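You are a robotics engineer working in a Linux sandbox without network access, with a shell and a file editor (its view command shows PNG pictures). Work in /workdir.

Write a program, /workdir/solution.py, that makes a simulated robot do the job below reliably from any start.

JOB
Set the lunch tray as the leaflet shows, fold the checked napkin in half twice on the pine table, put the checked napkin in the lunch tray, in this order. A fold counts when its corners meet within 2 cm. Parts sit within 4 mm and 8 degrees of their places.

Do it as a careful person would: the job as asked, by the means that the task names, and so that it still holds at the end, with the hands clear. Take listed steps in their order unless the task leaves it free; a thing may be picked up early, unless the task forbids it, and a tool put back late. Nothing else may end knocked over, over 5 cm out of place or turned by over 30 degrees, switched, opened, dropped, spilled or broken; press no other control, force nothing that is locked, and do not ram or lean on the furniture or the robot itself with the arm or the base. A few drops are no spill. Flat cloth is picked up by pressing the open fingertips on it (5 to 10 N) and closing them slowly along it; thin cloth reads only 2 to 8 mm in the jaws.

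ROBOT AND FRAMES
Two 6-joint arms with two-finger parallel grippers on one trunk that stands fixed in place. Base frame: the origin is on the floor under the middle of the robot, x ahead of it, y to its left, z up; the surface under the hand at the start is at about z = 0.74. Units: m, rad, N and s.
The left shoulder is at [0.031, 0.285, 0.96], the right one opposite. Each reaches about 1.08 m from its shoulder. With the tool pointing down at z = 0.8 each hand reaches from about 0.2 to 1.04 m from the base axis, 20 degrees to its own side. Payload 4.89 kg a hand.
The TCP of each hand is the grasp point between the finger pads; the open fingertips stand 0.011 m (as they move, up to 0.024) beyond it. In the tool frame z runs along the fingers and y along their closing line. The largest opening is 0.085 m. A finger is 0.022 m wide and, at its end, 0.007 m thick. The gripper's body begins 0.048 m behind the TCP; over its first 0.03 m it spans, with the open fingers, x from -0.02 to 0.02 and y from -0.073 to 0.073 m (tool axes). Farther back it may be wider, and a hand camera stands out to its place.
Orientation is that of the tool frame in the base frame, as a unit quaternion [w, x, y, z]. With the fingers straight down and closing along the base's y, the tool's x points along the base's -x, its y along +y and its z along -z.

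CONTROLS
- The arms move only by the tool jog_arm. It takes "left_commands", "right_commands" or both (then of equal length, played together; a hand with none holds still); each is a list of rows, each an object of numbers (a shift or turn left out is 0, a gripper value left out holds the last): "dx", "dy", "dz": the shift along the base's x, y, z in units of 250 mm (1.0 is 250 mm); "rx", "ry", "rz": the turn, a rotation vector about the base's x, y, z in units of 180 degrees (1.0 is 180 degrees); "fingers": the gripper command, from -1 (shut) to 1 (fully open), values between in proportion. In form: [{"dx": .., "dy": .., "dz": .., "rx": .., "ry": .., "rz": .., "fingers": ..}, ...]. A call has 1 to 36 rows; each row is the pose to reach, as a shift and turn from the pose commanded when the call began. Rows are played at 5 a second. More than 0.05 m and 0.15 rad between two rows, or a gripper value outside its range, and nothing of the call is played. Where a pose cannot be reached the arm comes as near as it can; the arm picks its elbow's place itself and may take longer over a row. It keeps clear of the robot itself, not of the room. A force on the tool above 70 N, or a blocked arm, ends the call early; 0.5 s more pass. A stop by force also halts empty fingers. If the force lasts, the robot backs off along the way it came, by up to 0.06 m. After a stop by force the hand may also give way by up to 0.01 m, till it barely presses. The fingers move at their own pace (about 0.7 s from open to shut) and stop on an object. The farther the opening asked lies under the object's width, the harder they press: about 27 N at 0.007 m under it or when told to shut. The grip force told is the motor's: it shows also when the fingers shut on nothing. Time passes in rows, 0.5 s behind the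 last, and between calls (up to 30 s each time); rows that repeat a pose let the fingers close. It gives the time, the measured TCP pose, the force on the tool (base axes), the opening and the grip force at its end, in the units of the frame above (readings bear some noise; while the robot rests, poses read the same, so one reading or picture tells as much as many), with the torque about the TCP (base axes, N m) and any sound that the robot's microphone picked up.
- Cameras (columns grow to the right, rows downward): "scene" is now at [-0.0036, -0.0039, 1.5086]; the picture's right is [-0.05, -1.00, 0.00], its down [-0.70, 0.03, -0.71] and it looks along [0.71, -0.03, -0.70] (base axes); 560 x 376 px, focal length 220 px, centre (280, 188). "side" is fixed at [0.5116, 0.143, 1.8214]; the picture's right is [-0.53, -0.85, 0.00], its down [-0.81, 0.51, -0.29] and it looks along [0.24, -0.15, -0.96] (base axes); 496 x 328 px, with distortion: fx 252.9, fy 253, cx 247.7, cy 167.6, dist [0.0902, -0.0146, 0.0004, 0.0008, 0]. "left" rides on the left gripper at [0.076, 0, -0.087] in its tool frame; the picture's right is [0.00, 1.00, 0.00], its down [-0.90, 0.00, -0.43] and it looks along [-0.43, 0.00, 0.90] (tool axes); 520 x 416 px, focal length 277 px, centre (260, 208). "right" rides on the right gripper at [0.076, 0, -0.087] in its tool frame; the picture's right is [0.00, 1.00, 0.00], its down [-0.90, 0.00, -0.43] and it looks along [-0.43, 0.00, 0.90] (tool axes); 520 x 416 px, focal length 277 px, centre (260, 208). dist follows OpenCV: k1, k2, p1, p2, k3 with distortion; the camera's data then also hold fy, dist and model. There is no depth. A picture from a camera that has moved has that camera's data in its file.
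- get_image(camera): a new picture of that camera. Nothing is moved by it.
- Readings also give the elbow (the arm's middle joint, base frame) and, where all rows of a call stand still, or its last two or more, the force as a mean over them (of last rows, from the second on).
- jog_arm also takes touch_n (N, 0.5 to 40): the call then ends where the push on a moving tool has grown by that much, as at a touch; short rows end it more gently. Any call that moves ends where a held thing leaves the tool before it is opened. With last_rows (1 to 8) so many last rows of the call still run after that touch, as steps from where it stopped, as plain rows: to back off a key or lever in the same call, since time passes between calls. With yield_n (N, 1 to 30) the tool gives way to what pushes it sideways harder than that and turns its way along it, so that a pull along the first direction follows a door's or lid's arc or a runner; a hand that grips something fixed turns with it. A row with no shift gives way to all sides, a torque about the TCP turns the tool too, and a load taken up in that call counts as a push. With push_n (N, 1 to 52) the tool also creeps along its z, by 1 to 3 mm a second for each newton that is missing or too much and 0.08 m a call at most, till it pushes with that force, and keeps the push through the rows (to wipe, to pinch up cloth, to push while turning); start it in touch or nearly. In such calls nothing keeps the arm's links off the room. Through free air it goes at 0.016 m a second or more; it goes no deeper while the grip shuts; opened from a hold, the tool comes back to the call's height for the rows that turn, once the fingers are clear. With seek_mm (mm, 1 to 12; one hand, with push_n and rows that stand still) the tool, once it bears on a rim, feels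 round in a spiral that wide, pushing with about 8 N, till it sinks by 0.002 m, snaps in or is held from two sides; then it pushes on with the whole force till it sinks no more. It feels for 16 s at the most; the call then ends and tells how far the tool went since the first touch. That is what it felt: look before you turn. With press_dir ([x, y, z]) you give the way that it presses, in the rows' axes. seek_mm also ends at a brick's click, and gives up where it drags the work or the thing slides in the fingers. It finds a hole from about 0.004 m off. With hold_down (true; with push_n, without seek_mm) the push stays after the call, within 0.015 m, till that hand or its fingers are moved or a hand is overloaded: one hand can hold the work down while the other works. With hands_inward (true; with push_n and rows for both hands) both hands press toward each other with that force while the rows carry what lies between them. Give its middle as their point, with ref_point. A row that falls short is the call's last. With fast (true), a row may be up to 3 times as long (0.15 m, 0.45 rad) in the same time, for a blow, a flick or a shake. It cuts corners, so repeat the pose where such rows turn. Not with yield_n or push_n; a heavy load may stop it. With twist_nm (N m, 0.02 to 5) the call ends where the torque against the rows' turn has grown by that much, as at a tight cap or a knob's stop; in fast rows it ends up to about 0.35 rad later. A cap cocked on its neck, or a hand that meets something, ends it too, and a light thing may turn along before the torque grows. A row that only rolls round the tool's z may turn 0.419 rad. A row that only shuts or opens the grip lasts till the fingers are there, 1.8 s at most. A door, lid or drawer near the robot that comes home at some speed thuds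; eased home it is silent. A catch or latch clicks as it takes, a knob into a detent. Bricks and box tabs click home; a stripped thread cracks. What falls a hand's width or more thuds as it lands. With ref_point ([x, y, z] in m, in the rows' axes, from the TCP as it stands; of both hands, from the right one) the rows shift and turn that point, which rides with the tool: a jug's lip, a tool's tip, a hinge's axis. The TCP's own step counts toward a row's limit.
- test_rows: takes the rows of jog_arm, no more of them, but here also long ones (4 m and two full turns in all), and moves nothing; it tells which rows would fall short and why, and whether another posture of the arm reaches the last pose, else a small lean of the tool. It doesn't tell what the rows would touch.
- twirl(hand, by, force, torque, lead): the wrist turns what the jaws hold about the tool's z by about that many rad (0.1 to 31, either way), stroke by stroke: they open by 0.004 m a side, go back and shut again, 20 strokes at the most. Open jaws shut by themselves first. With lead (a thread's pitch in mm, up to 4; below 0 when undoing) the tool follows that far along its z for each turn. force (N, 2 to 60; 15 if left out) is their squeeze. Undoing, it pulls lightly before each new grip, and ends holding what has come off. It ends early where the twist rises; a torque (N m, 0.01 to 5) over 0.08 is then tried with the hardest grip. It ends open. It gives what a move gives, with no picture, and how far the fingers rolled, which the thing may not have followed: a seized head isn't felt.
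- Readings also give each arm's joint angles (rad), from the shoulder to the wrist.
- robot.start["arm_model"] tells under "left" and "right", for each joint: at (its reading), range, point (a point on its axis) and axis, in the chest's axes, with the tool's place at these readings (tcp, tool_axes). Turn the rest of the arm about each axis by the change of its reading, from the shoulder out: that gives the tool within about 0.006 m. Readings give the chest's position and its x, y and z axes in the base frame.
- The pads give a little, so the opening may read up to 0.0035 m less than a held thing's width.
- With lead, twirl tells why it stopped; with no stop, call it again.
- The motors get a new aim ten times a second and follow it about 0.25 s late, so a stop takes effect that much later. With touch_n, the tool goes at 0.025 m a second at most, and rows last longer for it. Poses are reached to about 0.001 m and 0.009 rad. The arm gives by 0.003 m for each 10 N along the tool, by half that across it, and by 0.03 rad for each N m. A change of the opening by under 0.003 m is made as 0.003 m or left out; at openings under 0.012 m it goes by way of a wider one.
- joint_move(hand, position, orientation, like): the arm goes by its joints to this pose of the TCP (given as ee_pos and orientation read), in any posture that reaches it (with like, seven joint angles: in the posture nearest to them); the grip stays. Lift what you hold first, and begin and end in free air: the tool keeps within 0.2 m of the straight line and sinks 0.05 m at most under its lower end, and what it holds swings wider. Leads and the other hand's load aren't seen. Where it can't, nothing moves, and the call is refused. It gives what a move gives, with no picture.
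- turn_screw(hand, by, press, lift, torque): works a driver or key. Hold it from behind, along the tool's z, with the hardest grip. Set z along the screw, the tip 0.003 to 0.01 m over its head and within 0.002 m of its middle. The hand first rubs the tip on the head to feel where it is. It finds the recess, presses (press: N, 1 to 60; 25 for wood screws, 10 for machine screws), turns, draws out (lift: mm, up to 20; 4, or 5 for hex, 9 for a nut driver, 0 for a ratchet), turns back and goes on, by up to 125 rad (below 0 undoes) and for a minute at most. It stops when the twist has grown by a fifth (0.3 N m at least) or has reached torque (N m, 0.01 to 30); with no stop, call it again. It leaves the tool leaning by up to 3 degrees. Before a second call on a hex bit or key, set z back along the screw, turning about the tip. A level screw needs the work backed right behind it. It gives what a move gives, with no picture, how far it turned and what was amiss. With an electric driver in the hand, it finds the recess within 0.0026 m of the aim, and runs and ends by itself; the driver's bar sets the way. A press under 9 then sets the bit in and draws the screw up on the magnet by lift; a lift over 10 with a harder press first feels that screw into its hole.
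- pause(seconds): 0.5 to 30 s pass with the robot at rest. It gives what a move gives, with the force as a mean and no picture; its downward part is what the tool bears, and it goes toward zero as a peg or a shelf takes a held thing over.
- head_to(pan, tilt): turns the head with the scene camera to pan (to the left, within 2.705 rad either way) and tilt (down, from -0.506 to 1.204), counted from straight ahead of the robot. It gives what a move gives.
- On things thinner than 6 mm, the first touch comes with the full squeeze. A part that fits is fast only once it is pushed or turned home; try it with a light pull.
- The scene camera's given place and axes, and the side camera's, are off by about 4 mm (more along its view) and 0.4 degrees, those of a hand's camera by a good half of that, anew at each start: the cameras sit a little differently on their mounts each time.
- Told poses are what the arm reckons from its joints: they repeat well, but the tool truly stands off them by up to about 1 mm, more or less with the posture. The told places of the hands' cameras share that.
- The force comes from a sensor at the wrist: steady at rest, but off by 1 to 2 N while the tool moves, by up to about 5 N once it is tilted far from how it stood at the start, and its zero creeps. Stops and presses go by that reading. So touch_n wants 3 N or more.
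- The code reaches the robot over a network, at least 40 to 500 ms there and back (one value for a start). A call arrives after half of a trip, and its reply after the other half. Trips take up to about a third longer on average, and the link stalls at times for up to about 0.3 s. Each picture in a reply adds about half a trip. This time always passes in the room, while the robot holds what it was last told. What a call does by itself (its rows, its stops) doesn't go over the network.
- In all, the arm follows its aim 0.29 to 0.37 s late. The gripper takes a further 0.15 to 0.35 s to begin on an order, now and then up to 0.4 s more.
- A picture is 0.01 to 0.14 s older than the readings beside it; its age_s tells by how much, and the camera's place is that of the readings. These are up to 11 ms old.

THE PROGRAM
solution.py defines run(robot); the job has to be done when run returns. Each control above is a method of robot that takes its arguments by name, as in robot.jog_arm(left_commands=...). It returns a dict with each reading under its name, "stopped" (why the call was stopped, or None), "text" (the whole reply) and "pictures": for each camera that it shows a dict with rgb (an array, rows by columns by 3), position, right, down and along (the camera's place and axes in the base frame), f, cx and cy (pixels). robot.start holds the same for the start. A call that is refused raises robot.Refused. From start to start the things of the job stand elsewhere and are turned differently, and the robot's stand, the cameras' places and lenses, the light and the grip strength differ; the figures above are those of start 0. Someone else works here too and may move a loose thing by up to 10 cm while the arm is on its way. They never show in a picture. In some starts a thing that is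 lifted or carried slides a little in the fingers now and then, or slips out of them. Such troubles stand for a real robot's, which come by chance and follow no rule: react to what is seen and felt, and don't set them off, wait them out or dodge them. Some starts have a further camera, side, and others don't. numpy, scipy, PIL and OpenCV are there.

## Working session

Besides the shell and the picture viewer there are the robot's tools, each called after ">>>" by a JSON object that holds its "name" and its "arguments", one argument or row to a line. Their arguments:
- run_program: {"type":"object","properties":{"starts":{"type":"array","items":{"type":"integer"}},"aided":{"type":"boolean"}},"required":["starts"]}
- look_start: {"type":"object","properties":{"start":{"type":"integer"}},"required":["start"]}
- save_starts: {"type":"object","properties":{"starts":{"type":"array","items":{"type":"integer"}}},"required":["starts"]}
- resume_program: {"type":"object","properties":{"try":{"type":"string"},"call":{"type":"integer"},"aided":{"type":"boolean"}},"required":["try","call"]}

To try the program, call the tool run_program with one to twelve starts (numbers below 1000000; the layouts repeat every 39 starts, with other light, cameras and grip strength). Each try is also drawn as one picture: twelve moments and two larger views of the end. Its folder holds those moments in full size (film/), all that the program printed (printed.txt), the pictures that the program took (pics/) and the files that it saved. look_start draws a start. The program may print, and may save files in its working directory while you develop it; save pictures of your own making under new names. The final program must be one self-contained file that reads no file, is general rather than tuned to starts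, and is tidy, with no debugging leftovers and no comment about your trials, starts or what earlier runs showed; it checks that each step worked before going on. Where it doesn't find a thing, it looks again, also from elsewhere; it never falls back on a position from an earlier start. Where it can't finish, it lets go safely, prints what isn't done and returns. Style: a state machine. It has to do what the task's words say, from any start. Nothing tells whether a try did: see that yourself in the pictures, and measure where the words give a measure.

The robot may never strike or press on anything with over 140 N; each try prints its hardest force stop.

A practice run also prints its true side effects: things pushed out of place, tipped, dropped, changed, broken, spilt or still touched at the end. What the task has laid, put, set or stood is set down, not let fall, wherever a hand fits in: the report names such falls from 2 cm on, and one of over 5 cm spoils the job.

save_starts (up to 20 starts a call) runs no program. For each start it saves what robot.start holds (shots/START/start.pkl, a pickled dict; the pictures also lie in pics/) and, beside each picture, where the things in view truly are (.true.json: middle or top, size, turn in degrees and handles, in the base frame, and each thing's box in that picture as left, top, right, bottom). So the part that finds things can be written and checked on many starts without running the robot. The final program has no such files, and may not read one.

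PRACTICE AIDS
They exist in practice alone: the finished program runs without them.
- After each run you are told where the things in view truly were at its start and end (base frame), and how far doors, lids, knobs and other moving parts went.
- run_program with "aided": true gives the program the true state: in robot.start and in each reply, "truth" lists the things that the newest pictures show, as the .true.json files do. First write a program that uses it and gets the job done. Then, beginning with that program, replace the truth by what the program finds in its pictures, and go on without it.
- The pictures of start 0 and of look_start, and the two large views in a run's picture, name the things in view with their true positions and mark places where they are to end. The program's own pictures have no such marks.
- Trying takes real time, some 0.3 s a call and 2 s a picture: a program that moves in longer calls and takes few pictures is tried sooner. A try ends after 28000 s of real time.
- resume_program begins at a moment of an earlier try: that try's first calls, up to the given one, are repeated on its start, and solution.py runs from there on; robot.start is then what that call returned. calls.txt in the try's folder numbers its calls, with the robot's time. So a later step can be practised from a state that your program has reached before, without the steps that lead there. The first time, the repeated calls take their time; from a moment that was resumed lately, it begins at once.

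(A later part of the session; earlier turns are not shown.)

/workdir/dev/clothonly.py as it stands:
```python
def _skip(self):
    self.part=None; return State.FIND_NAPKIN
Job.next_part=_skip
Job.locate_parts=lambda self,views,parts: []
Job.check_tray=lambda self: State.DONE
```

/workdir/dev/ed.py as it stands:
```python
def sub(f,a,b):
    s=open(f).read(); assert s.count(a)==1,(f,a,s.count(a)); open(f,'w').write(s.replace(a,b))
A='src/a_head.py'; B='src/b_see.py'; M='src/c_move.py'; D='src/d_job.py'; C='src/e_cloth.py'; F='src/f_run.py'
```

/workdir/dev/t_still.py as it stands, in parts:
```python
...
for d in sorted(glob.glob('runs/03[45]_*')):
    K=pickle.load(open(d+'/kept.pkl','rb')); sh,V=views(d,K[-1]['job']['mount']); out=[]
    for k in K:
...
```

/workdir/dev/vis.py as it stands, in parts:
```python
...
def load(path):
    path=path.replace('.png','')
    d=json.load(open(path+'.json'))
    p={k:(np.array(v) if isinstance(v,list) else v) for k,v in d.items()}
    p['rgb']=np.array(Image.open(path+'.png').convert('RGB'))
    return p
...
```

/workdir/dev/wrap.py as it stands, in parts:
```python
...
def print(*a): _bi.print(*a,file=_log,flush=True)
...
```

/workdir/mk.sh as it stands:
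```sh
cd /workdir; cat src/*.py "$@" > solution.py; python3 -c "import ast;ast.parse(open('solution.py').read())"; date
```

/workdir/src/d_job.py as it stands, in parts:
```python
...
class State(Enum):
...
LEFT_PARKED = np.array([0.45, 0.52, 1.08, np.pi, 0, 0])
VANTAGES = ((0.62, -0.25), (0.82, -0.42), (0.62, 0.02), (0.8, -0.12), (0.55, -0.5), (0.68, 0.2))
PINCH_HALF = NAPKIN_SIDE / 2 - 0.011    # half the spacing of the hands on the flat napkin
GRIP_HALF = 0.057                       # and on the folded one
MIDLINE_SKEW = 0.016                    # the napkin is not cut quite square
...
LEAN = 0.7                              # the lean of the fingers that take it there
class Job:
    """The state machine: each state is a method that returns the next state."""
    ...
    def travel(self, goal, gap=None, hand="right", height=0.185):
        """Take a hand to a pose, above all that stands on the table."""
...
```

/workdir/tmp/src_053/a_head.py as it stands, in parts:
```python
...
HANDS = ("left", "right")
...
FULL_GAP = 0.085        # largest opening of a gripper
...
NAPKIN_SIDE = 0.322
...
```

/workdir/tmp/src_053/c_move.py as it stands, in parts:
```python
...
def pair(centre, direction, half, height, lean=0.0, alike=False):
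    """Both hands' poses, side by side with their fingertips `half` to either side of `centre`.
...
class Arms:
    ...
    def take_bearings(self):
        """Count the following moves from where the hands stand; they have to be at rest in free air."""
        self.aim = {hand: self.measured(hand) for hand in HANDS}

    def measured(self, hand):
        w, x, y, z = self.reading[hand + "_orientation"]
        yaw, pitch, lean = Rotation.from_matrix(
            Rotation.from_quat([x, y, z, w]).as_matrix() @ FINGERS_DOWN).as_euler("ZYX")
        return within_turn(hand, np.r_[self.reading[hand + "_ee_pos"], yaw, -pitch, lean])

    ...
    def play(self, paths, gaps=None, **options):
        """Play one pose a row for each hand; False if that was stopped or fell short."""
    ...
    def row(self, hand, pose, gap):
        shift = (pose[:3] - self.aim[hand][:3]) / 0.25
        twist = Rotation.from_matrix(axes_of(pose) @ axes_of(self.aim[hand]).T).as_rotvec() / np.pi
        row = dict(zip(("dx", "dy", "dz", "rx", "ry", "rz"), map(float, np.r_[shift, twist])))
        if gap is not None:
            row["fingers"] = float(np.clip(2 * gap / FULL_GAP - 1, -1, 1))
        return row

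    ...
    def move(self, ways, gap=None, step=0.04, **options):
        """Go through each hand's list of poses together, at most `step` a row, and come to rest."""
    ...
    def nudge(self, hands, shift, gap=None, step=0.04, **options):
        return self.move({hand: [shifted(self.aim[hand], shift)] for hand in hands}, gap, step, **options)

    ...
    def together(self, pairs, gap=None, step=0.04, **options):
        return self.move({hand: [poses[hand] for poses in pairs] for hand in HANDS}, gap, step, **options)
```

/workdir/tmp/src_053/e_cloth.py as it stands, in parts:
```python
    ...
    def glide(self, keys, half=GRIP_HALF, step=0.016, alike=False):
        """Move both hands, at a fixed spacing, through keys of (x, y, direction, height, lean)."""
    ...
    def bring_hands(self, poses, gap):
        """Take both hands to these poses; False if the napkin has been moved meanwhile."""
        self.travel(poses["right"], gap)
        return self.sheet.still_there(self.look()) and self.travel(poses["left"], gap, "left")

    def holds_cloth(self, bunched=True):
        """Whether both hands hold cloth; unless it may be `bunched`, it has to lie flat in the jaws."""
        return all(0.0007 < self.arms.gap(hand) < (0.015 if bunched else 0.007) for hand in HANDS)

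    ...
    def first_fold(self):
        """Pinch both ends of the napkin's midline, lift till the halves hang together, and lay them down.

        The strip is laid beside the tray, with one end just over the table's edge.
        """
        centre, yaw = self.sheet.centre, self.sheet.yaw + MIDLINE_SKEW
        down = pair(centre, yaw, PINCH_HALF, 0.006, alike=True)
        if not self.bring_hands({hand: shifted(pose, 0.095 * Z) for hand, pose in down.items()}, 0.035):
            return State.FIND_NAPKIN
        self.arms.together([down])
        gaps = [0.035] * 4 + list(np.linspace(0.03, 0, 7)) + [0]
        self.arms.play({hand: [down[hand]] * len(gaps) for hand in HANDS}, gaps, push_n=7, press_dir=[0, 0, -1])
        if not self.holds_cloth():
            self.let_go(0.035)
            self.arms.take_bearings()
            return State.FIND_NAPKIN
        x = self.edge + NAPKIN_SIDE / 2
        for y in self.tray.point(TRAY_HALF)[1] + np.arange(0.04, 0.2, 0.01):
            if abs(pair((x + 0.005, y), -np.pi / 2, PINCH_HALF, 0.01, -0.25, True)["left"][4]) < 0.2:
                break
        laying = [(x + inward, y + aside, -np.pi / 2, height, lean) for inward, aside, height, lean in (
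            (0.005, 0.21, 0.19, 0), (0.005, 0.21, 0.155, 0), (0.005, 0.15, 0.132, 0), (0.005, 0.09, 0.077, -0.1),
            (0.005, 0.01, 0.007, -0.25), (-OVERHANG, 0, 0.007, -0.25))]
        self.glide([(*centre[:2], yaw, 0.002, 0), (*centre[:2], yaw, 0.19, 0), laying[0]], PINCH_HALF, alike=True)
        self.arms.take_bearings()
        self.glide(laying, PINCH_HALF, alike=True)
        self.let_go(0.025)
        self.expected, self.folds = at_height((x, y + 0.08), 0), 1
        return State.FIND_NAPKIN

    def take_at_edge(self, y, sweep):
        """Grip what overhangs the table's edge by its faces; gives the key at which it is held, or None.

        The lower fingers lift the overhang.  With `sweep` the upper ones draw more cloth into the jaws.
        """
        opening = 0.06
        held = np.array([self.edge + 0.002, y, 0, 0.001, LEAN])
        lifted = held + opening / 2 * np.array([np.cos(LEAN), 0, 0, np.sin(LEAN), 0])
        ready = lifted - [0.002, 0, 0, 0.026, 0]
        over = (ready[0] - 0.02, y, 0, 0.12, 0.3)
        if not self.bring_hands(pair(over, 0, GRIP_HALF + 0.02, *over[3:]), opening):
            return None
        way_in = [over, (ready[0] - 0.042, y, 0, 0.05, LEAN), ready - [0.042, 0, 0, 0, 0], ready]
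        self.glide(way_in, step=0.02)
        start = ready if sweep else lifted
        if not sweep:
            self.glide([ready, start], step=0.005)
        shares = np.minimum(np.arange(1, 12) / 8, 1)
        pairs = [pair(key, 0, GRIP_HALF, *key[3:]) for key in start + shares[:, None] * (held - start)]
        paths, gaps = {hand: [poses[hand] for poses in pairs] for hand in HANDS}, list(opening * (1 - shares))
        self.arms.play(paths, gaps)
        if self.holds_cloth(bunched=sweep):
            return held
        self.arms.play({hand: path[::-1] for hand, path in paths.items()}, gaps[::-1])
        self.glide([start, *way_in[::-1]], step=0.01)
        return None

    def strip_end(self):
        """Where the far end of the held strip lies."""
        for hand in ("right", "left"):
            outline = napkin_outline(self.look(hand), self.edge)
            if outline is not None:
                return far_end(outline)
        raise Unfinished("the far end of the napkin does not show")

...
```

View /workdir/tmp/m.png

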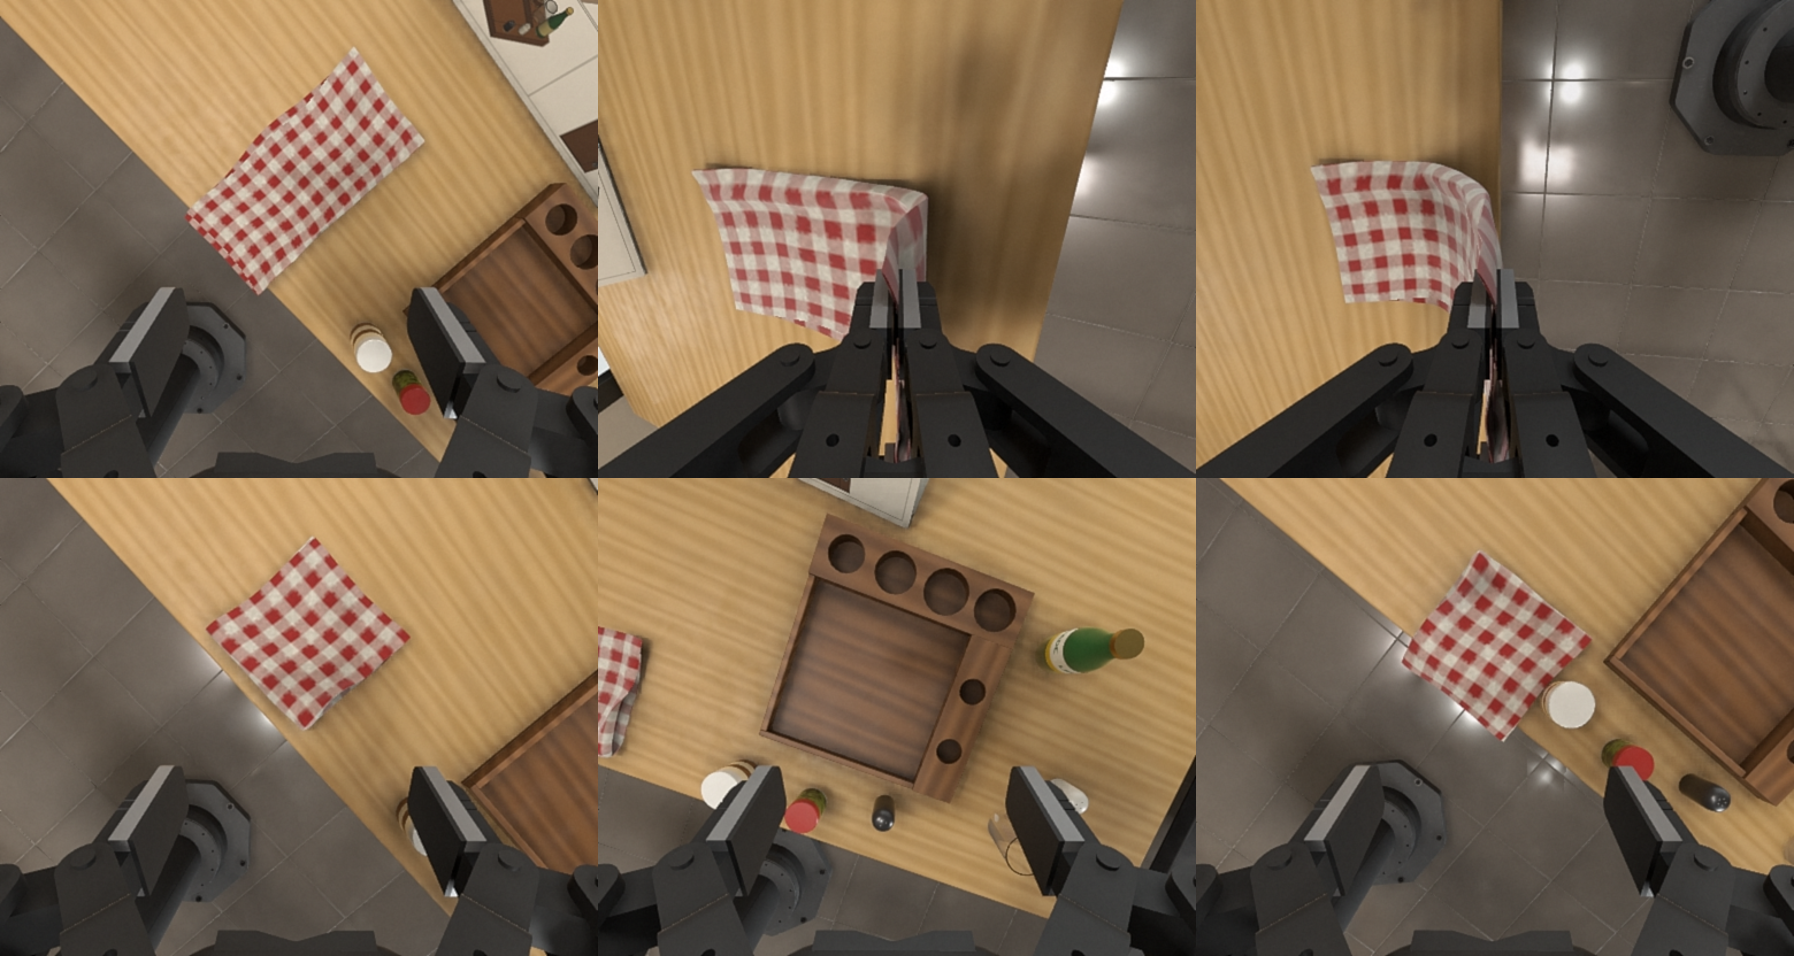

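```bash
cd /workdir && cat > dev/exp27.py <<'EOF'
def survey(self):
    self.arms.move({"left": [LEFT_PARKED]}, 0.002)
    A=self.arms
    p=pair((0.7,0.15),0,0.143,0.22,0,True)
    self.travel(p['right'],0.002); self.travel(p['left'],0.002,'left')
    A.together([pair((0.7,0.15),-a,0.143,0.22,0,True) for a in np.linspace(0,np.pi/2,10)])
    for edge in (0.482,0.532,0.582,0.632):
      for half,dx in ((0.143,0),(0.150,0),(0.147,-0.004)):
        for h in (0.19,0.14):
            x=edge+0.166+dx
            def P(y): return pair((x,y),-np.pi/2,half,h,0,True)
            A.take_bearings(); A.together([P(0.26)]); A.take_bearings()
            ys=np.arange(0.27,0.45,0.005)
            t=self.robot.test_rows(**{hd+'_commands':[A.row(hd,P(y)[hd],None) for y in ys] for hd in HANDS})['text']
            try: A.play({hd:[P(y)[hd] for y in ys] for hd in HANDS})
            except Unfinished: pass
            import re
            m=re.search(r'row[s]? (\d+)',t)
            print('LIMIT',edge,half,h,'reached %.3f'%A.measured('right')[1],'test',ys[int(m[1])-1].round(3) if m else None,(A.reading['stopped'] or '')[:70],'|',t[:150].replace('\n',' '))
            A.take_bearings(); A.nudge(HANDS,-0.03*Y,step=0.01)
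    return State.DONE
Job.survey=survey
EOF
sh mk.sh dev/wrap.py dev/exp27.py
```

```text
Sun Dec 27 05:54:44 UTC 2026
```

>>> {"name": "run_program", "arguments": {
  "starts": [4005],
  "aided": true
}}

```text
start 4005: the program ran to its end; ended at 284 s after 100 calls; force stops 0; side effects: none; picture: runs/059_start4005/film.png
truly, at the start (base frame, m): olive jar middle [0.713, -0.115, 0.766], turned -164.0 degrees; tiramisu jar middle [0.698, -0.016, 0.771], turned 145.0 degrees; small glass middle [0.697, -0.24, 0.777], turned 32.0 degrees; lemonade bottle middle [0.846, -0.501, 0.809], turned -114.0 degrees; salt cellar middle [0.976, -0.331, 0.768], turned 97.0 degrees; pepper pot middle [0.869, -0.357, 0.768], turned 64.0 degrees; checked napkin middle [0.846, 0.233, 0.74], its own corners [[0.68, 0.401, 0.741], [0.68, 0.078, 0.741], [1.002, 0.072, 0.741], [1.002, 0.395, 0.741]], 100% lying open; pine table top [0.992, 0.08, 0.74], turned -90.0 degrees; lunch tray top [0.863, -0.123, 0.746], turned -90.0 degrees; lunch tray middle [0.894, -0.145, 0.754], turned -90.0 degrees
truly, at the end (base frame, m): olive jar middle [0.713, -0.115, 0.766], turned -164.0 degrees; tiramisu jar middle [0.698, -0.016, 0.771], turned 145.0 degrees; small glass middle [0.697, -0.24, 0.777], turned 32.0 degrees; lemonade bottle middle [0.846, -0.501, 0.809], turned -114.0 degrees; salt cellar middle [0.976, -0.331, 0.768], turned 97.0 degrees; pepper pot middle [0.869, -0.357, 0.768], turned 64.0 degrees; checked napkin middle [0.846, 0.233, 0.74], its own corners [[0.68, 0.401, 0.741], [0.68, 0.078, 0.741], [1.002, 0.072, 0.741], [1.002, 0.395, 0.741]], 100% lying open; pine table top [0.992, 0.08, 0.74], turned -90.0 degrees; lunch tray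 top [0.863, -0.123, 0.746], turned -90.0 degrees; leaflet middle [1.199, 0.018, 0.873], turned -80.0 degrees
```

```bash
cd /workdir && grep -E "LIMIT|Stopped|CRASH|Error" runs/059_start4005/log.txt | cut -c1-210
```

```text
LIMIT 0.482 0.143 0.19 reached 0.439 test None  | every row is in reach
LIMIT 0.482 0.143 0.14 reached 0.439 test None  | every row is in reach
LIMIT 0.482 0.15 0.19 reached 0.439 test None  | every row is in reach
LIMIT 0.482 0.15 0.14 reached 0.439 test None  | every row is in reach
LIMIT 0.482 0.147 0.19 reached 0.439 test None  | every row is in reach
LIMIT 0.482 0.147 0.14 reached 0.440 test None  | every row is in reach
LIMIT 0.532 0.143 0.19 reached 0.437 test None  | every row is in reach
LIMIT 0.532 0.143 0.14 reached 0.438 test None  | every row is in reach
LIMIT 0.532 0.15 0.19 reached 0.438 test None  | every row is in reach
LIMIT 0.532 0.15 0.14 reached 0.438 test None  | every row is in reach
LIMIT 0.532 0.147 0.19 reached 0.437 test None  | every row is in reach
LIMIT 0.532 0.147 0.14 reached 0.438 test None  | every row is in reach
LIMIT 0.582 0.143 0.19 reached 0.367 test 0.375  | right hand would fall short: row 22, 23, 24 (row 22: the arm would meet the other arm; short by 0.003 m and 0.0 rad; no clear posture reaches the last
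LIMIT 0.582 0.143 0.14 reached 0.436 test None  | every row is in reach
LIMIT 0.582 0.15 0.19 reached 0.315 test 0.32  | right hand would fall short: row 11, 12, 13, 14, 15, 16, 17, 18, 19, 20, 21, 22, 23, 24, 25, 26, 27, 28, 29, 30, 31, 32, 33, 34, 35, 36 (row 11: the a
LIMIT 0.582 0.15 0.14 reached 0.435 test None  | every row is in reach
LIMIT 0.582 0.147 0.19 reached 0.345 test 0.355  | right hand would fall short: row 18, 19, 20, 21, 22, 23, 24, 25, 26, 27, 28, 29, 30, 31, 32, 33, 34, 35, 36 (row 18: the arm would meet the other arm;
LIMIT 0.582 0.147 0.14 reached 0.436 test None  | every row is in reach
LIMIT 0.632 0.143 0.19 reached 0.327 test 0.335  | right hand would fall short: row 14, 15, 16, 17, 18, 19, 20, 21, 22, 23, 24, 25, 26, 27, 28, 29, 30, 31, 32, 33, 34, 35, 36 (row 14: the arm would mee
LIMIT 0.632 0.143 0.14 reached 0.335 test 0.345  | right hand would fall short: row 16, 17, 18, 19, 20, 21, 22, 23, 24, 25, 26, 27, 28, 29, 30, 31, 32, 33, 34, 35, 36 (row 16: the arm would meet the ot
LIMIT 0.632 0.15 0.19 reached 0.325 test 0.345  | left hand would fall short: row 16 (row 16: the arm would meet the other arm; short by 0.004 m and 0.017 rad; another posture of the arm reaches the l
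LIMIT 0.632 0.15 0.14 reached 0.302 test 0.325  | left hand would fall short: row 12 (row 12: the arm would meet the other arm; short by 0.004 m and 0.017 rad; another posture of the arm reaches the l
LIMIT 0.632 0.147 0.19 reached 0.321 test None stopped in row 14 (left hand): the arm was blocked (arm near the other | every row is in reach
LIMIT 0.632 0.147 0.14 reached 0.312 test 0.32  | right hand would fall short: row 11, 12, 13, 14, 15, 16, 17, 18, 19, 20, 21, 22, 23, 24, 25, 26, 27, 28, 29, 30, 31, 32, 33, 34, 35, 36 (row 11: the a
```

```bash
cd /workdir && cat src/*.py > tmp/cur.py && python3 - <<'EOF'
import sys; sys.path.insert(0,'tmp')
from cur import *
for edge in (0.582,0.632):
  for half,dx in ((0.143,0),(0.147,-0.004),(0.15,0)):
    x=edge+0.166+dx
    print(edge,half,[(round(y,3),pair((x,y),-np.pi/2,half,0.01,-0.25,True)['left'][4:].round(2).tolist()) for y in (-0.025,0.025,0.055,0.075,0.095,0.115,0.135)])
    print('   hang',[(round(y,3),[pair((x,y),-np.pi/2,half,0.19,0,True)[h][4:].round(2).tolist() for h in HANDS]) for y in (0.25,0.28,0.31,0.335)])
EOF
python3 - <<'EOF'
import glob,json,collections
c=collections.Counter()
for f in glob.glob('/workdir/shots/*/pics/*.true.json')+glob.glob('/workdir/shots/*/*.true.json'):
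    T=json.load(open(f)); T=T if isinstance(T,list) else T.get('things',T)
    for t in T:
        if t['name']=='pine table' and 'top' in t: c[(f.split('/')[3],round(t['top'][0]-0.36,3),round(t['top'][1]-0.225,3))]=1
d=collections.defaultdict(list)
for s,e,y in c:
    if int(s)<39: d[e,y].append(int(s))
for k in sorted(d): print(k,sorted(d[k]))
EOF
```

```text
0.582 0.143 [(-0.025, [-0.24, -0.15]), (0.025, [-0.15, -0.19]), (0.055, [-0.09, -0.22]), (0.075, [-0.06, -0.23]), (0.095, [-0.04, -0.24]), (0.115, [-0.0, -0.25]), (0.135, [-0.0, -0.25])]
   hang [(0.25, [[-0.0, 0.0], [-0.0, 0.0]]), (0.28, [[-0.0, 0.0], [-0.03, -0.03]]), (0.31, [[-0.0, 0.0], [-0.09, -0.08]]), (0.335, [[-0.0, 0.0], [-0.13, -0.13]])]
0.582 0.147 [(-0.025, [-0.24, -0.15]), (0.025, [-0.15, -0.19]), (0.055, [-0.09, -0.22]), (0.075, [-0.06, -0.23]), (0.095, [-0.04, -0.24]), (0.115, [-0.0, -0.25]), (0.135, [-0.0, -0.25])]
   hang [(0.25, [[-0.0, 0.0], [-0.0, 0.0]]), (0.28, [[-0.0, 0.0], [-0.01, -0.01]]), (0.31, [[-0.0, 0.0], [-0.07, -0.07]]), (0.335, [[-0.0, 0.0], [-0.12, -0.13]])]
0.582 0.15 [(-0.025, [-0.26, -0.14]), (0.025, [-0.17, -0.19]), (0.055, [-0.11, -0.21]), (0.075, [-0.08, -0.23]), (0.095, [-0.06, -0.23]), (0.115, [-0.02, -0.24]), (0.135, [-0.0, -0.25])]
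   hang [(0.25, [[-0.0, 0.0], [-0.0, 0.0]]), (0.28, [[-0.0, 0.0], [-0.01, -0.01]]), (0.31, [[-0.0, 0.0], [-0.07, -0.07]]), (0.335, [[-0.0, 0.0], [-0.12, -0.13]])]
0.632 0.143 [(-0.025, [-0.41, -0.08]), (0.025, [-0.32, -0.13]), (0.055, [-0.27, -0.16]), (0.075, [-0.23, -0.18]), (0.095, [-0.19, -0.2]), (0.115, [-0.17, -0.2]), (0.135, [-0.14, -0.22])]
   hang [(0.25, [[-0.06, 0.0], [-0.05, -0.04]]), (0.28, [[-0.06, 0.0], [-0.11, -0.09]]), (0.31, [[-0.04, -0.0], [-0.16, -0.15]]), (0.335, [[-0.02, -0.0], [-0.22, -0.21]])]
0.632 0.147 [(-0.025, [-0.41, -0.08]), (0.025, [-0.32, -0.13]), (0.055, [-0.27, -0.16]), (0.075, [-0.23, -0.18]), (0.095, [-0.19, -0.2]), (0.115, [-0.17, -0.2]), (0.135, [-0.14, -0.22])]
   hang [(0.25, [[-0.06, 0.0], [-0.03, -0.03]]), (0.28, [[-0.06, 0.0], [-0.09, -0.08]]), (0.31, [[-0.04, -0.0], [-0.15, -0.14]]), (0.335, [[-0.02, -0.0], [-0.2, -0.19]])]
0.632 0.15 [(-0.025, [-0.43, -0.07]), (0.025, [-0.34, -0.13]), (0.055, [-0.29, -0.16]), (0.075, [-0.25, -0.17]), (0.095, [-0.23, -0.18]), (0.115, [-0.19, -0.2]), (0.135, [-0.18, -0.21])]
   hang [(0.25, [[-0.1, 0.0], [-0.03, -0.03]]), (0.28, [[-0.08, 0.0], [-0.09, -0.08]]), (0.31, [[-0.06, -0.0], [-0.16, -0.15]]), (0.335, [[-0.06, -0.0], [-0.2, -0.19]])]
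(0.482, -0.245) [17]
(0.482, -0.195) [32]
(0.482, -0.145) [18, 23]
(0.482, -0.095) [2, 24, 25]
(0.482, -0.045) [1, 38]
(0.532, -0.195) [10, 30, 33, 37]
(0.532, -0.145) [11]
(0.532, -0.095) [34]
(0.532, -0.045) [4]
(0.582, -0.245) [14]
(0.582, -0.195) [26, 35]
(0.582, -0.145) [3, 9, 19, 36]
(0.582, -0.095) [7, 15, 21]
(0.582, -0.045) [8, 13, 22, 29]
(0.632, -0.245) [0, 6]
(0.632, -0.195) [16, 28]
(0.632, -0.145) [5, 20, 27, 31]
(0.632, -0.095) [12]
```

```bash
cd /workdir && python3 - <<'EOF'
import sys,re; sys.path.insert(0,'dev')
from ed import *
sub(D,'PINCH_HALF = NAPKIN_SIDE / 2 - 0.011','PINCH_HALF = NAPKIN_SIDE / 2 - 0.013')
s=open('src/e_cloth.py').read()
a=s.index('    def take_at_edge'); b=s.index('    def strip_end')
s=s[:a]+'''    def take_at_edge(self, y, sweep):
        """Grip what overhangs the table's edge by its faces; gives the key at which it is held, or None.

        The lower fingers lift the overhang from underneath before the jaws shut.  With `sweep`
        they shut as they rise, so that the upper ones draw more cloth in.
        """
        def key(back, under, gap):
            """The key with the lower fingertips this far back from the edge and under it."""
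            return np.array([self.edge + 0.002 - back + gap / 2 * np.cos(LEAN), y, 0,
                             0.001 - under + gap / 2 * np.sin(LEAN), LEAN])

        stages = [(0.002, 0.026, 0.06)] if sweep else [(0.002, 0.046, FULL_GAP), (0, 0, 0.06)]
        ready = key(*stages[0])
        over = (ready[0] - 0.02, y, 0, 0.12, 0.3)
        if not self.bring_hands(pair(over, 0, GRIP_HALF + 0.02, *over[3:]), stages[0][2]):
            return None
        way_in = [over, (ready[0] - 0.042, y, 0, 0.05, LEAN), ready - [0.042, 0, 0, 0, 0], ready]
        self.glide(way_in, step=0.02)
        steps = np.vstack([np.linspace(start, end, 9)[1:] for start, end in zip(stages, stages[1:] + [(0, 0, 0)])]
                          + [np.zeros((3, 3))])
        pairs = [pair(key(*step), 0, GRIP_HALF, *key(*step)[3:]) for step in steps]
        paths, gaps = {hand: [poses[hand] for poses in pairs] for hand in HANDS}, list(steps[:, 2])
        self.arms.play(paths, gaps)
        if self.holds_cloth(bunched=sweep):
            return key(0, 0, 0)
        self.arms.play({hand: path[::-1] for hand, path in paths.items()}, gaps[::-1])
        self.glide([key(*steps[0]), *way_in[::-1]], step=0.01)
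        return None

'''+s[b:]
open('src/e_cloth.py','w').write(s)
sub(C,'centre, yaw = self.sheet.centre, self.sheet.yaw + MIDLINE_SKEW','centre, yaw = self.sheet.centre - 0.002 * Y, self.sheet.yaw + MIDLINE_SKEW')
sub(C,'[4]) < 0.2:','[4]) < 0.22:')
sub(C,'(0.005, 0.21, 0.19, 0), (0.005, 0.21, 0.155, 0), (0.005, 0.15, 0.132, 0)','(0.005, 0.195, 0.18, 0), (0.005, 0.195, 0.158, 0), (0.005, 0.15, 0.135, 0)')
EOF
python3 dev/resume.py runs/058_start4006 CARRY_NAPKIN 0; sh mk.sh dev/wrap.py dev/clothonly.py tmp/resume.py; sed -n 68,73p runs/058_start4006/calls.txt
```

```text
call 70
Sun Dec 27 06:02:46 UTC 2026
68 188.5 s jog_arm
69 191.0 s jog_arm
70 191.1 s get_image
71 194.0 s jog_arm
72 194.1 s get_image
73 202.3 s jog_arm
```

>>> {"name": "resume_program", "arguments": {
  "try": "058_start4006",
  "call": 70,
  "aided": true
}}

```text
start 4006: the program ran to its end; ended at 248 s after 17 calls; force stops 0; side effects: none; picture: runs/060_start4006/film.png
truly, at the start (base frame, m): olive jar middle [0.684, -0.154, 0.766], turned -79.0 degrees; tiramisu jar middle [0.688, -0.057, 0.771], turned -24.0 degrees; small glass middle [0.744, -0.418, 0.777], turned -143.0 degrees; lemonade bottle middle [0.981, -0.385, 0.809], turned 44.0 degrees; salt cellar middle [0.817, -0.462, 0.768], turned 100.0 degrees; pepper pot middle [0.714, -0.249, 0.768], turned 13.0 degrees; checked napkin middle [0.851, 0.169, 0.74], its own corners [[0.67, 0.32, 0.741], [0.699, -0.001, 0.741], [1.021, 0.022, 0.741], [0.992, 0.344, 0.741]], 100% lying open; pine table top [0.992, 0.03, 0.74], turned -90.0 degrees; lunch tray top [0.863, -0.173, 0.746], turned -90.0 degrees
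truly, at the end (base frame, m): olive jar middle [0.684, -0.154, 0.766], turned -79.0 degrees; tiramisu jar middle [0.688, -0.057, 0.771], turned -24.0 degrees; small glass middle [0.744, -0.418, 0.777], turned -143.0 degrees; lemonade bottle middle [0.981, -0.385, 0.809], turned 44.0 degrees; salt cellar middle [0.817, -0.462, 0.768], turned 100.0 degrees; pepper pot middle [0.714, -0.249, 0.768], turned 13.0 degrees; checked napkin middle [0.853, -0.174, 0.749], its own corners [[0.775, -0.257, 0.747], [0.777, -0.255, 0.748], [0.778, -0.255, 0.749], [0.785, -0.25, 0.747]], 27% lying open; pine table top [0.992, 0.03, 0.74], turned -90.0 degrees; lunch tray top [0.863, -0.173, 0.746], turned -90.0 degrees; lunch tray middle [0.894, -0.195, 0.754], turned -90.0 degrees
```

```bash
cd /workdir && cut -c1-200 runs/060_start4006/log.txt | head -50
```

```text
TUNE {}
STATE SURVEY 
STATE CARRY_NAPKIN 
  #71 t194 r9 [0.8425, -0.2211, 1.0531] F[0.0, 0.4, 0.8] g0.0852  
      nap (-26 -38 -7) (-25 -36 -6) (-27 -35 -6) (-17 -32 -5) spread 11
  #72 picture right
    fitted Tray([ 0.894 -0.195] 0.0018) 0.9562
    search_tray Tray([ 0.894 -0.195] 0.0018)
  #73 t202 r36 [0.6385, -0.0329, 0.9246] F[-0.2, 0.9, -0.6] g0.0852  
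  #74 t203 r3 [0.639, -0.0329, 0.8827] F[0.1, 0.8, -0.2] g0.0852  
  #75 picture right
    still_there True
  #76 t208 l17 [0.638, 0.1211, 0.8831] F[0.1, 0.9, 0.2] g0.0852  
  #77 t211 l14 [0.6501, 0.1013, 0.7404] F[-1.7, 1.2, 1.0] g0.0852 r14 [0.6499, -0.0131, 0.7401] F[-0.6, 0.7, -0.6] g0.0852  
  #78 t216 l19 [0.6205, 0.1013, 0.7635] F[1.3, 2.1, 10.1] g0.0044 r19 [0.6204, -0.0124, 0.7629] F[1.8, 2.0, 6.6] g0.0032  
      nap (-16 -37 29) (-16 -35 30) (-16 -34 32) (-10 -30 20) spread 14
  #79 t224 l35 [0.9232, -0.1145, 0.9488] F[-0.7, 1.4, 0.3] g0.0032 r35 [0.9267, -0.2303, 0.9504] F[0.0, 1.7, -0.6] g0.0032  
      nap (292 -256 217) (292 -253 218) (291 -253 220) (296 -249 208) spread 14
  #80 t228 l18 [0.8018, -0.1164, 0.7791] F[-0.6, 0.5, 2.0] g0.0036 r18 [0.8013, -0.2308, 0.7785] F[0.5, 1.4, 0.6] g0.0032  
      nap (166 -256 45) (166 -253 46) (166 -253 48) (171 -249 36) spread 14
  #81 t230 l3 [0.8016, -0.1163, 0.7788] F[-0.9, 0.5, 0.5] g0.0196 r3 [0.8013, -0.2308, 0.7785] F[0.1, 1.3, 0.3] g0.0200  
      nap (158 -254 42) (159 -251 42) (160 -251 43) (164 -248 32) spread 13
  #82 t232 l6 [0.7833, -0.1159, 0.8087] F[-0.5, 1.2, 0.5] g0.0196 r6 [0.7838, -0.2303, 0.8084] F[-0.3, 1.2, -0.8] g0.0200  
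      nap (143 -257 7) (145 -255 8) (146 -255 9) (153 -250 7) spread 12
  #83 t234 l4 [0.805, -0.116, 0.9091] F[-0.3, 0.8, 0.7] g0.0196 r4 [0.805, -0.2303, 0.9087] F[-0.7, 1.3, -0.4] g0.0200  
RESULT CARRY_NAPKIN (143 -257 7) (145 -255 8) (146 -255 9) (153 -250 7) spread 12
STATE CHECK_NAPKIN 
  #84 t238 l21 [0.4499, 0.52, 1.0803] F[0.5, -0.2, -0.4] g0.0852  
  #85 t246 r36 [0.7856, -0.203, 0.9895] F[0.1, 0.8, -0.1] g0.0852  
  #86 t248 r3 [0.7843, -0.201, 0.9928] F[-0.1, 0.9, -1.5] g0.0852  
  #87 picture right
    sheet Sheet([[752, -77], [769, -256], [945, -255], [928, -78]] L0.1754 W0.1793 yaw-0.000 fill0.87) 2
RESULT CHECK_NAPKIN (143 -257 7) (145 -255 8) (146 -255 9) (153 -250 7) spread 12
END
```

```bash
cd /workdir && grep -h " l11 .* r11 " runs/058_start{26,9,30,4001}/log.txt | cut -c1-140 | tail -4; python3 dev/resume.py runs/058_start4007 CARRY_NAPKIN 0; python3 dev/resume.py runs/058_start4002 CARRY_NAPKIN 0; python3 dev/resume.py runs/058_start4006 CARRY_NAPKIN 1
cat > tmp/resume.py <<'EOF'
_RESUMES={}
EOF
python3 - <<'EOF'
import pickle,base64
out={}
for r,i in (('058_start4007',0),('058_start4002',0),('058_start4006',1)):
    K=[k for k in pickle.load(open('runs/'+r+'/kept.pkl','rb')) if k['state']=='CARRY_NAPKIN'][i]
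    out[tuple(K['aim']['right'][:3].tolist())]=base64.b64encode(pickle.dumps(K))
open('tmp/resume.py','w').write('''_RESUMES=%r
_run3=run
def run(robot):
    global _RESUME
    _RESUME=_RESUMES[min(_RESUMES,key=lambda p:np.linalg.norm(np.subtract(p,robot.start['right_ee_pos'])))]
    _run3(robot)
'''%out); print(list(out))
EOF
sh mk.sh dev/wrap.py dev/clothonly.py tmp/resume.py
```

```text
  #33 t97 l11 [0.52, 0.1003, 0.7634] F[0.9, 0.6, 9.6] g0.0024 r11 [0.5193, -0.0137, 0.7608] F[-1.8, 1.2, 3.3] g0.0035  
  #73 t202 l11 [0.5209, 0.1029, 0.7644] F[1.5, 0.0, 12.0] g0.0040 r11 [0.5201, -0.0103, 0.7619] F[-0.5, 0.9, 6.5] g0.0035  
  #32 t97 l11 [0.4688, 0.1479, 0.7601] F[1.6, -1.5, 2.7] g0.0040 r11 [0.4691, 0.0336, 0.7607] F[4.9, 1.7, 0.9] g0.0032  
  #62 t181 l11 [0.4697, 0.1487, 0.7635] F[3.2, 0.1, 10.6] g0.0043 r11 [0.4696, 0.0343, 0.7639] F[6.2, 1.1, 7.7] g0.0036  
call 66
call 54
call 95
[(0.584517469167838, 0.12941894566965834, 1.0132923643111458), (0.4869258753633769, 0.08035035654186848, 1.0132923643111458), (0.6245814015057557, -0.007437159917518487, 1.0132923643111458)]
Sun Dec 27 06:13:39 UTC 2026
```

>>> {"name": "resume_program", "arguments": {
  "try": "058_start4007",
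  "call": 66,
  "aided": true
}}

```text
start 4007: the program ran to its end; ended at 233 s after 17 calls; force stops 0; side effects: none; picture: runs/061_start4007/film.png
truly, at the start (base frame, m): olive jar middle [0.62, -0.094, 0.766], turned 97.0 degrees; tiramisu jar middle [0.655, 0.077, 0.771], turned 8.0 degrees; small glass middle [0.891, -0.256, 0.777], turned 60.0 degrees; lemonade bottle middle [0.677, -0.243, 0.809], turned -126.0 degrees; salt cellar middle [0.784, -0.228, 0.768], turned 170.0 degrees; pepper pot middle [0.752, -0.359, 0.768], turned 155.0 degrees; checked napkin middle [0.785, 0.317, 0.74], its own corners [[0.624, 0.489, 0.741], [0.616, 0.166, 0.741], [0.938, 0.152, 0.741], [0.946, 0.475, 0.741]], 100% lying open; pine table top [0.942, 0.18, 0.74], turned -90.0 degrees; lunch tray top [0.813, -0.023, 0.746], turned -90.0 degrees; lunch tray middle [0.844, -0.045, 0.754], turned -90.0 degrees
truly, at the end (base frame, m): olive jar middle [0.62, -0.094, 0.766], turned 97.0 degrees; tiramisu jar middle [0.655, 0.077, 0.771], turned 8.0 degrees; small glass middle [0.891, -0.256, 0.777], turned 60.0 degrees; lemonade bottle middle [0.677, -0.243, 0.809], turned -126.0 degrees; salt cellar middle [0.784, -0.228, 0.768], turned 170.0 degrees; pepper pot middle [0.752, -0.359, 0.768], turned 155.0 degrees; checked napkin middle [0.803, -0.025, 0.75], its own corners [[0.721, -0.105, 0.748], [0.728, -0.103, 0.749], [0.729, -0.102, 0.75], [0.731, -0.101, 0.747]], 27% lying open; pine table top [0.942, 0.18, 0.74], turned -90.0 degrees; lunch tray top [0.813, -0.023, 0.746], turned -90.0 degrees; lunch tray middle [0.844, -0.045, 0.754], turned -90.0 degrees
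```

>>> {"name": "resume_program", "arguments": {
  "try": "058_start4002",
  "call": 54,
  "aided": true
}}

```text
start 4002: the program ran to its end; ended at 201 s after 17 calls; force stops 0; side effects: none; picture: runs/062_start4002/film.png
truly, at the start (base frame, m): olive jar middle [0.54, -0.182, 0.766], turned 23.0 degrees; tiramisu jar middle [0.544, -0.001, 0.771], turned -44.0 degrees; small glass middle [0.655, -0.274, 0.777], turned -80.0 degrees; lemonade bottle middle [0.764, -0.302, 0.809], turned -69.0 degrees; salt cellar middle [0.544, -0.076, 0.768], turned 98.0 degrees; pepper pot middle [0.544, -0.273, 0.768], turned 139.0 degrees; checked napkin middle [0.724, 0.273, 0.74], its own corners [[0.548, 0.429, 0.741], [0.569, 0.107, 0.741], [0.891, 0.122, 0.741], [0.87, 0.444, 0.741]], 100% lying open; pine table top [0.842, 0.13, 0.74], turned -90.0 degrees; lunch tray top [0.713, -0.073, 0.746], turned -90.0 degrees; lunch tray middle [0.744, -0.095, 0.754], turned -90.0 degrees
truly, at the end (base frame, m): olive jar middle [0.54, -0.182, 0.766], turned 23.0 degrees; tiramisu jar middle [0.544, -0.001, 0.771], turned -44.0 degrees; small glass middle [0.655, -0.274, 0.777], turned -80.0 degrees; lemonade bottle middle [0.764, -0.302, 0.809], turned -69.0 degrees; salt cellar middle [0.544, -0.076, 0.768], turned 98.0 degrees; pepper pot middle [0.544, -0.273, 0.768], turned 139.0 degrees; checked napkin middle [0.707, -0.073, 0.749], its own corners [[0.624, -0.153, 0.748], [0.63, -0.152, 0.749], [0.632, -0.152, 0.75], [0.636, -0.149, 0.747]], 27% lying open; pine table top [0.842, 0.13, 0.74], turned -90.0 degrees; lunch tray top [0.713, -0.073, 0.746], turned -90.0 degrees; lunch tray middle [0.744, -0.095, 0.754], turned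 -90.0 degrees
```

>>> {"name": "resume_program", "arguments": {
  "try": "058_start4006",
  "call": 95,
  "aided": true
}}

```text
start 4006: the program ran to its end; ended at 318 s after 17 calls; force stops 0; side effects: none; picture: runs/063_start4006/film.png
truly, at the start (base frame, m): olive jar middle [0.684, -0.154, 0.766], turned -79.0 degrees; tiramisu jar middle [0.688, -0.057, 0.771], turned -24.0 degrees; small glass middle [0.744, -0.418, 0.777], turned -143.0 degrees; lemonade bottle middle [0.981, -0.385, 0.809], turned 44.0 degrees; salt cellar middle [0.817, -0.462, 0.768], turned 100.0 degrees; pepper pot middle [0.714, -0.249, 0.768], turned 13.0 degrees; checked napkin middle [0.851, 0.169, 0.74], its own corners [[0.67, 0.32, 0.741], [0.699, -0.001, 0.741], [1.021, 0.022, 0.741], [0.992, 0.344, 0.741]], 100% lying open; pine table top [0.992, 0.03, 0.74], turned -90.0 degrees; lunch tray top [0.863, -0.173, 0.746], turned -90.0 degrees
truly, at the end (base frame, m): olive jar middle [0.684, -0.154, 0.766], turned -79.0 degrees; tiramisu jar middle [0.688, -0.057, 0.771], turned -24.0 degrees; small glass middle [0.744, -0.418, 0.777], turned -143.0 degrees; lemonade bottle middle [0.981, -0.385, 0.809], turned 44.0 degrees; salt cellar middle [0.817, -0.462, 0.768], turned 100.0 degrees; pepper pot middle [0.714, -0.249, 0.768], turned 13.0 degrees; checked napkin middle [0.851, -0.173, 0.75], its own corners [[0.773, -0.251, 0.747], [0.773, -0.252, 0.75], [0.775, -0.251, 0.753], [0.786, -0.247, 0.75]], 27% lying open; pine table top [0.992, 0.03, 0.74], turned -90.0 degrees; lunch tray top [0.863, -0.173, 0.746], turned -90.0 degrees; lunch tray middle [0.894, -0.195, 0.754], turned -90.0 degrees
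```

```bash
cd /workdir && for r in 061 062 063; do grep -E "STATE| l19 |RESULT|Stopped" -A0 runs/${r}_*/log.txt | grep -v "^--" | cut -c1-150; echo; done
```

```text
STATE SURVEY 
STATE CARRY_NAPKIN 
  #74 t203 l19 [0.5695, 0.25, 0.7633] F[2.2, -0.1, 8.8] g0.0040 r19 [0.5697, 0.1366, 0.7629] F[0.7, 0.8, 6.5] g0.0040  
RESULT CARRY_NAPKIN (139 -105 8) (146 -103 9) (147 -102 10) (149 -101 7) spread 11
STATE CHECK_NAPKIN 
RESULT CHECK_NAPKIN (139 -105 8) (146 -103 9) (147 -102 10) (149 -101 7) spread 11

STATE SURVEY 
STATE CARRY_NAPKIN 
  #62 t170 l19 [0.4696, 0.2056, 0.7624] F[2.5, 0.2, 6.5] g0.0049 r19 [0.4696, 0.0926, 0.7634] F[3.9, -0.6, 10.1] g0.0035  
RESULT CARRY_NAPKIN (142 -153 8) (148 -152 9) (150 -152 10) (154 -149 7) spread 13
STATE CHECK_NAPKIN 
RESULT CHECK_NAPKIN (142 -153 8) (148 -152 9) (150 -152 10) (154 -149 7) spread 13

STATE SURVEY 
STATE CARRY_NAPKIN 
  #103 t286 l19 [0.6199, 0.104, 0.7626] F[0.4, 1.4, 7.7] g0.0056 r19 [0.6201, -0.0102, 0.7625] F[1.2, 1.6, 6.8] g0.0032  
RESULT CARRY_NAPKIN (141 -251 7) (141 -252 10) (143 -251 13) (154 -247 10) spread 14
STATE CHECK_NAPKIN 
RESULT CHECK_NAPKIN (141 -251 7) (141 -252 10) (143 -251 13) (154 -247 10) spread 14
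```

```bash
cd /workdir && sed -i 's/^    res=naps(next(l for l in L\[p:\] if l.startswith(.RESULT.)))/    res=naps(next((l for l in L[p:] if l.startswith("RESULT")),"(0 0 0)"*4))/' dev/t_pin.py && sh mk.sh dev/wrap.py dev/clothonly.py
```

```text
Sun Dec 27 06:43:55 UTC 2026
```

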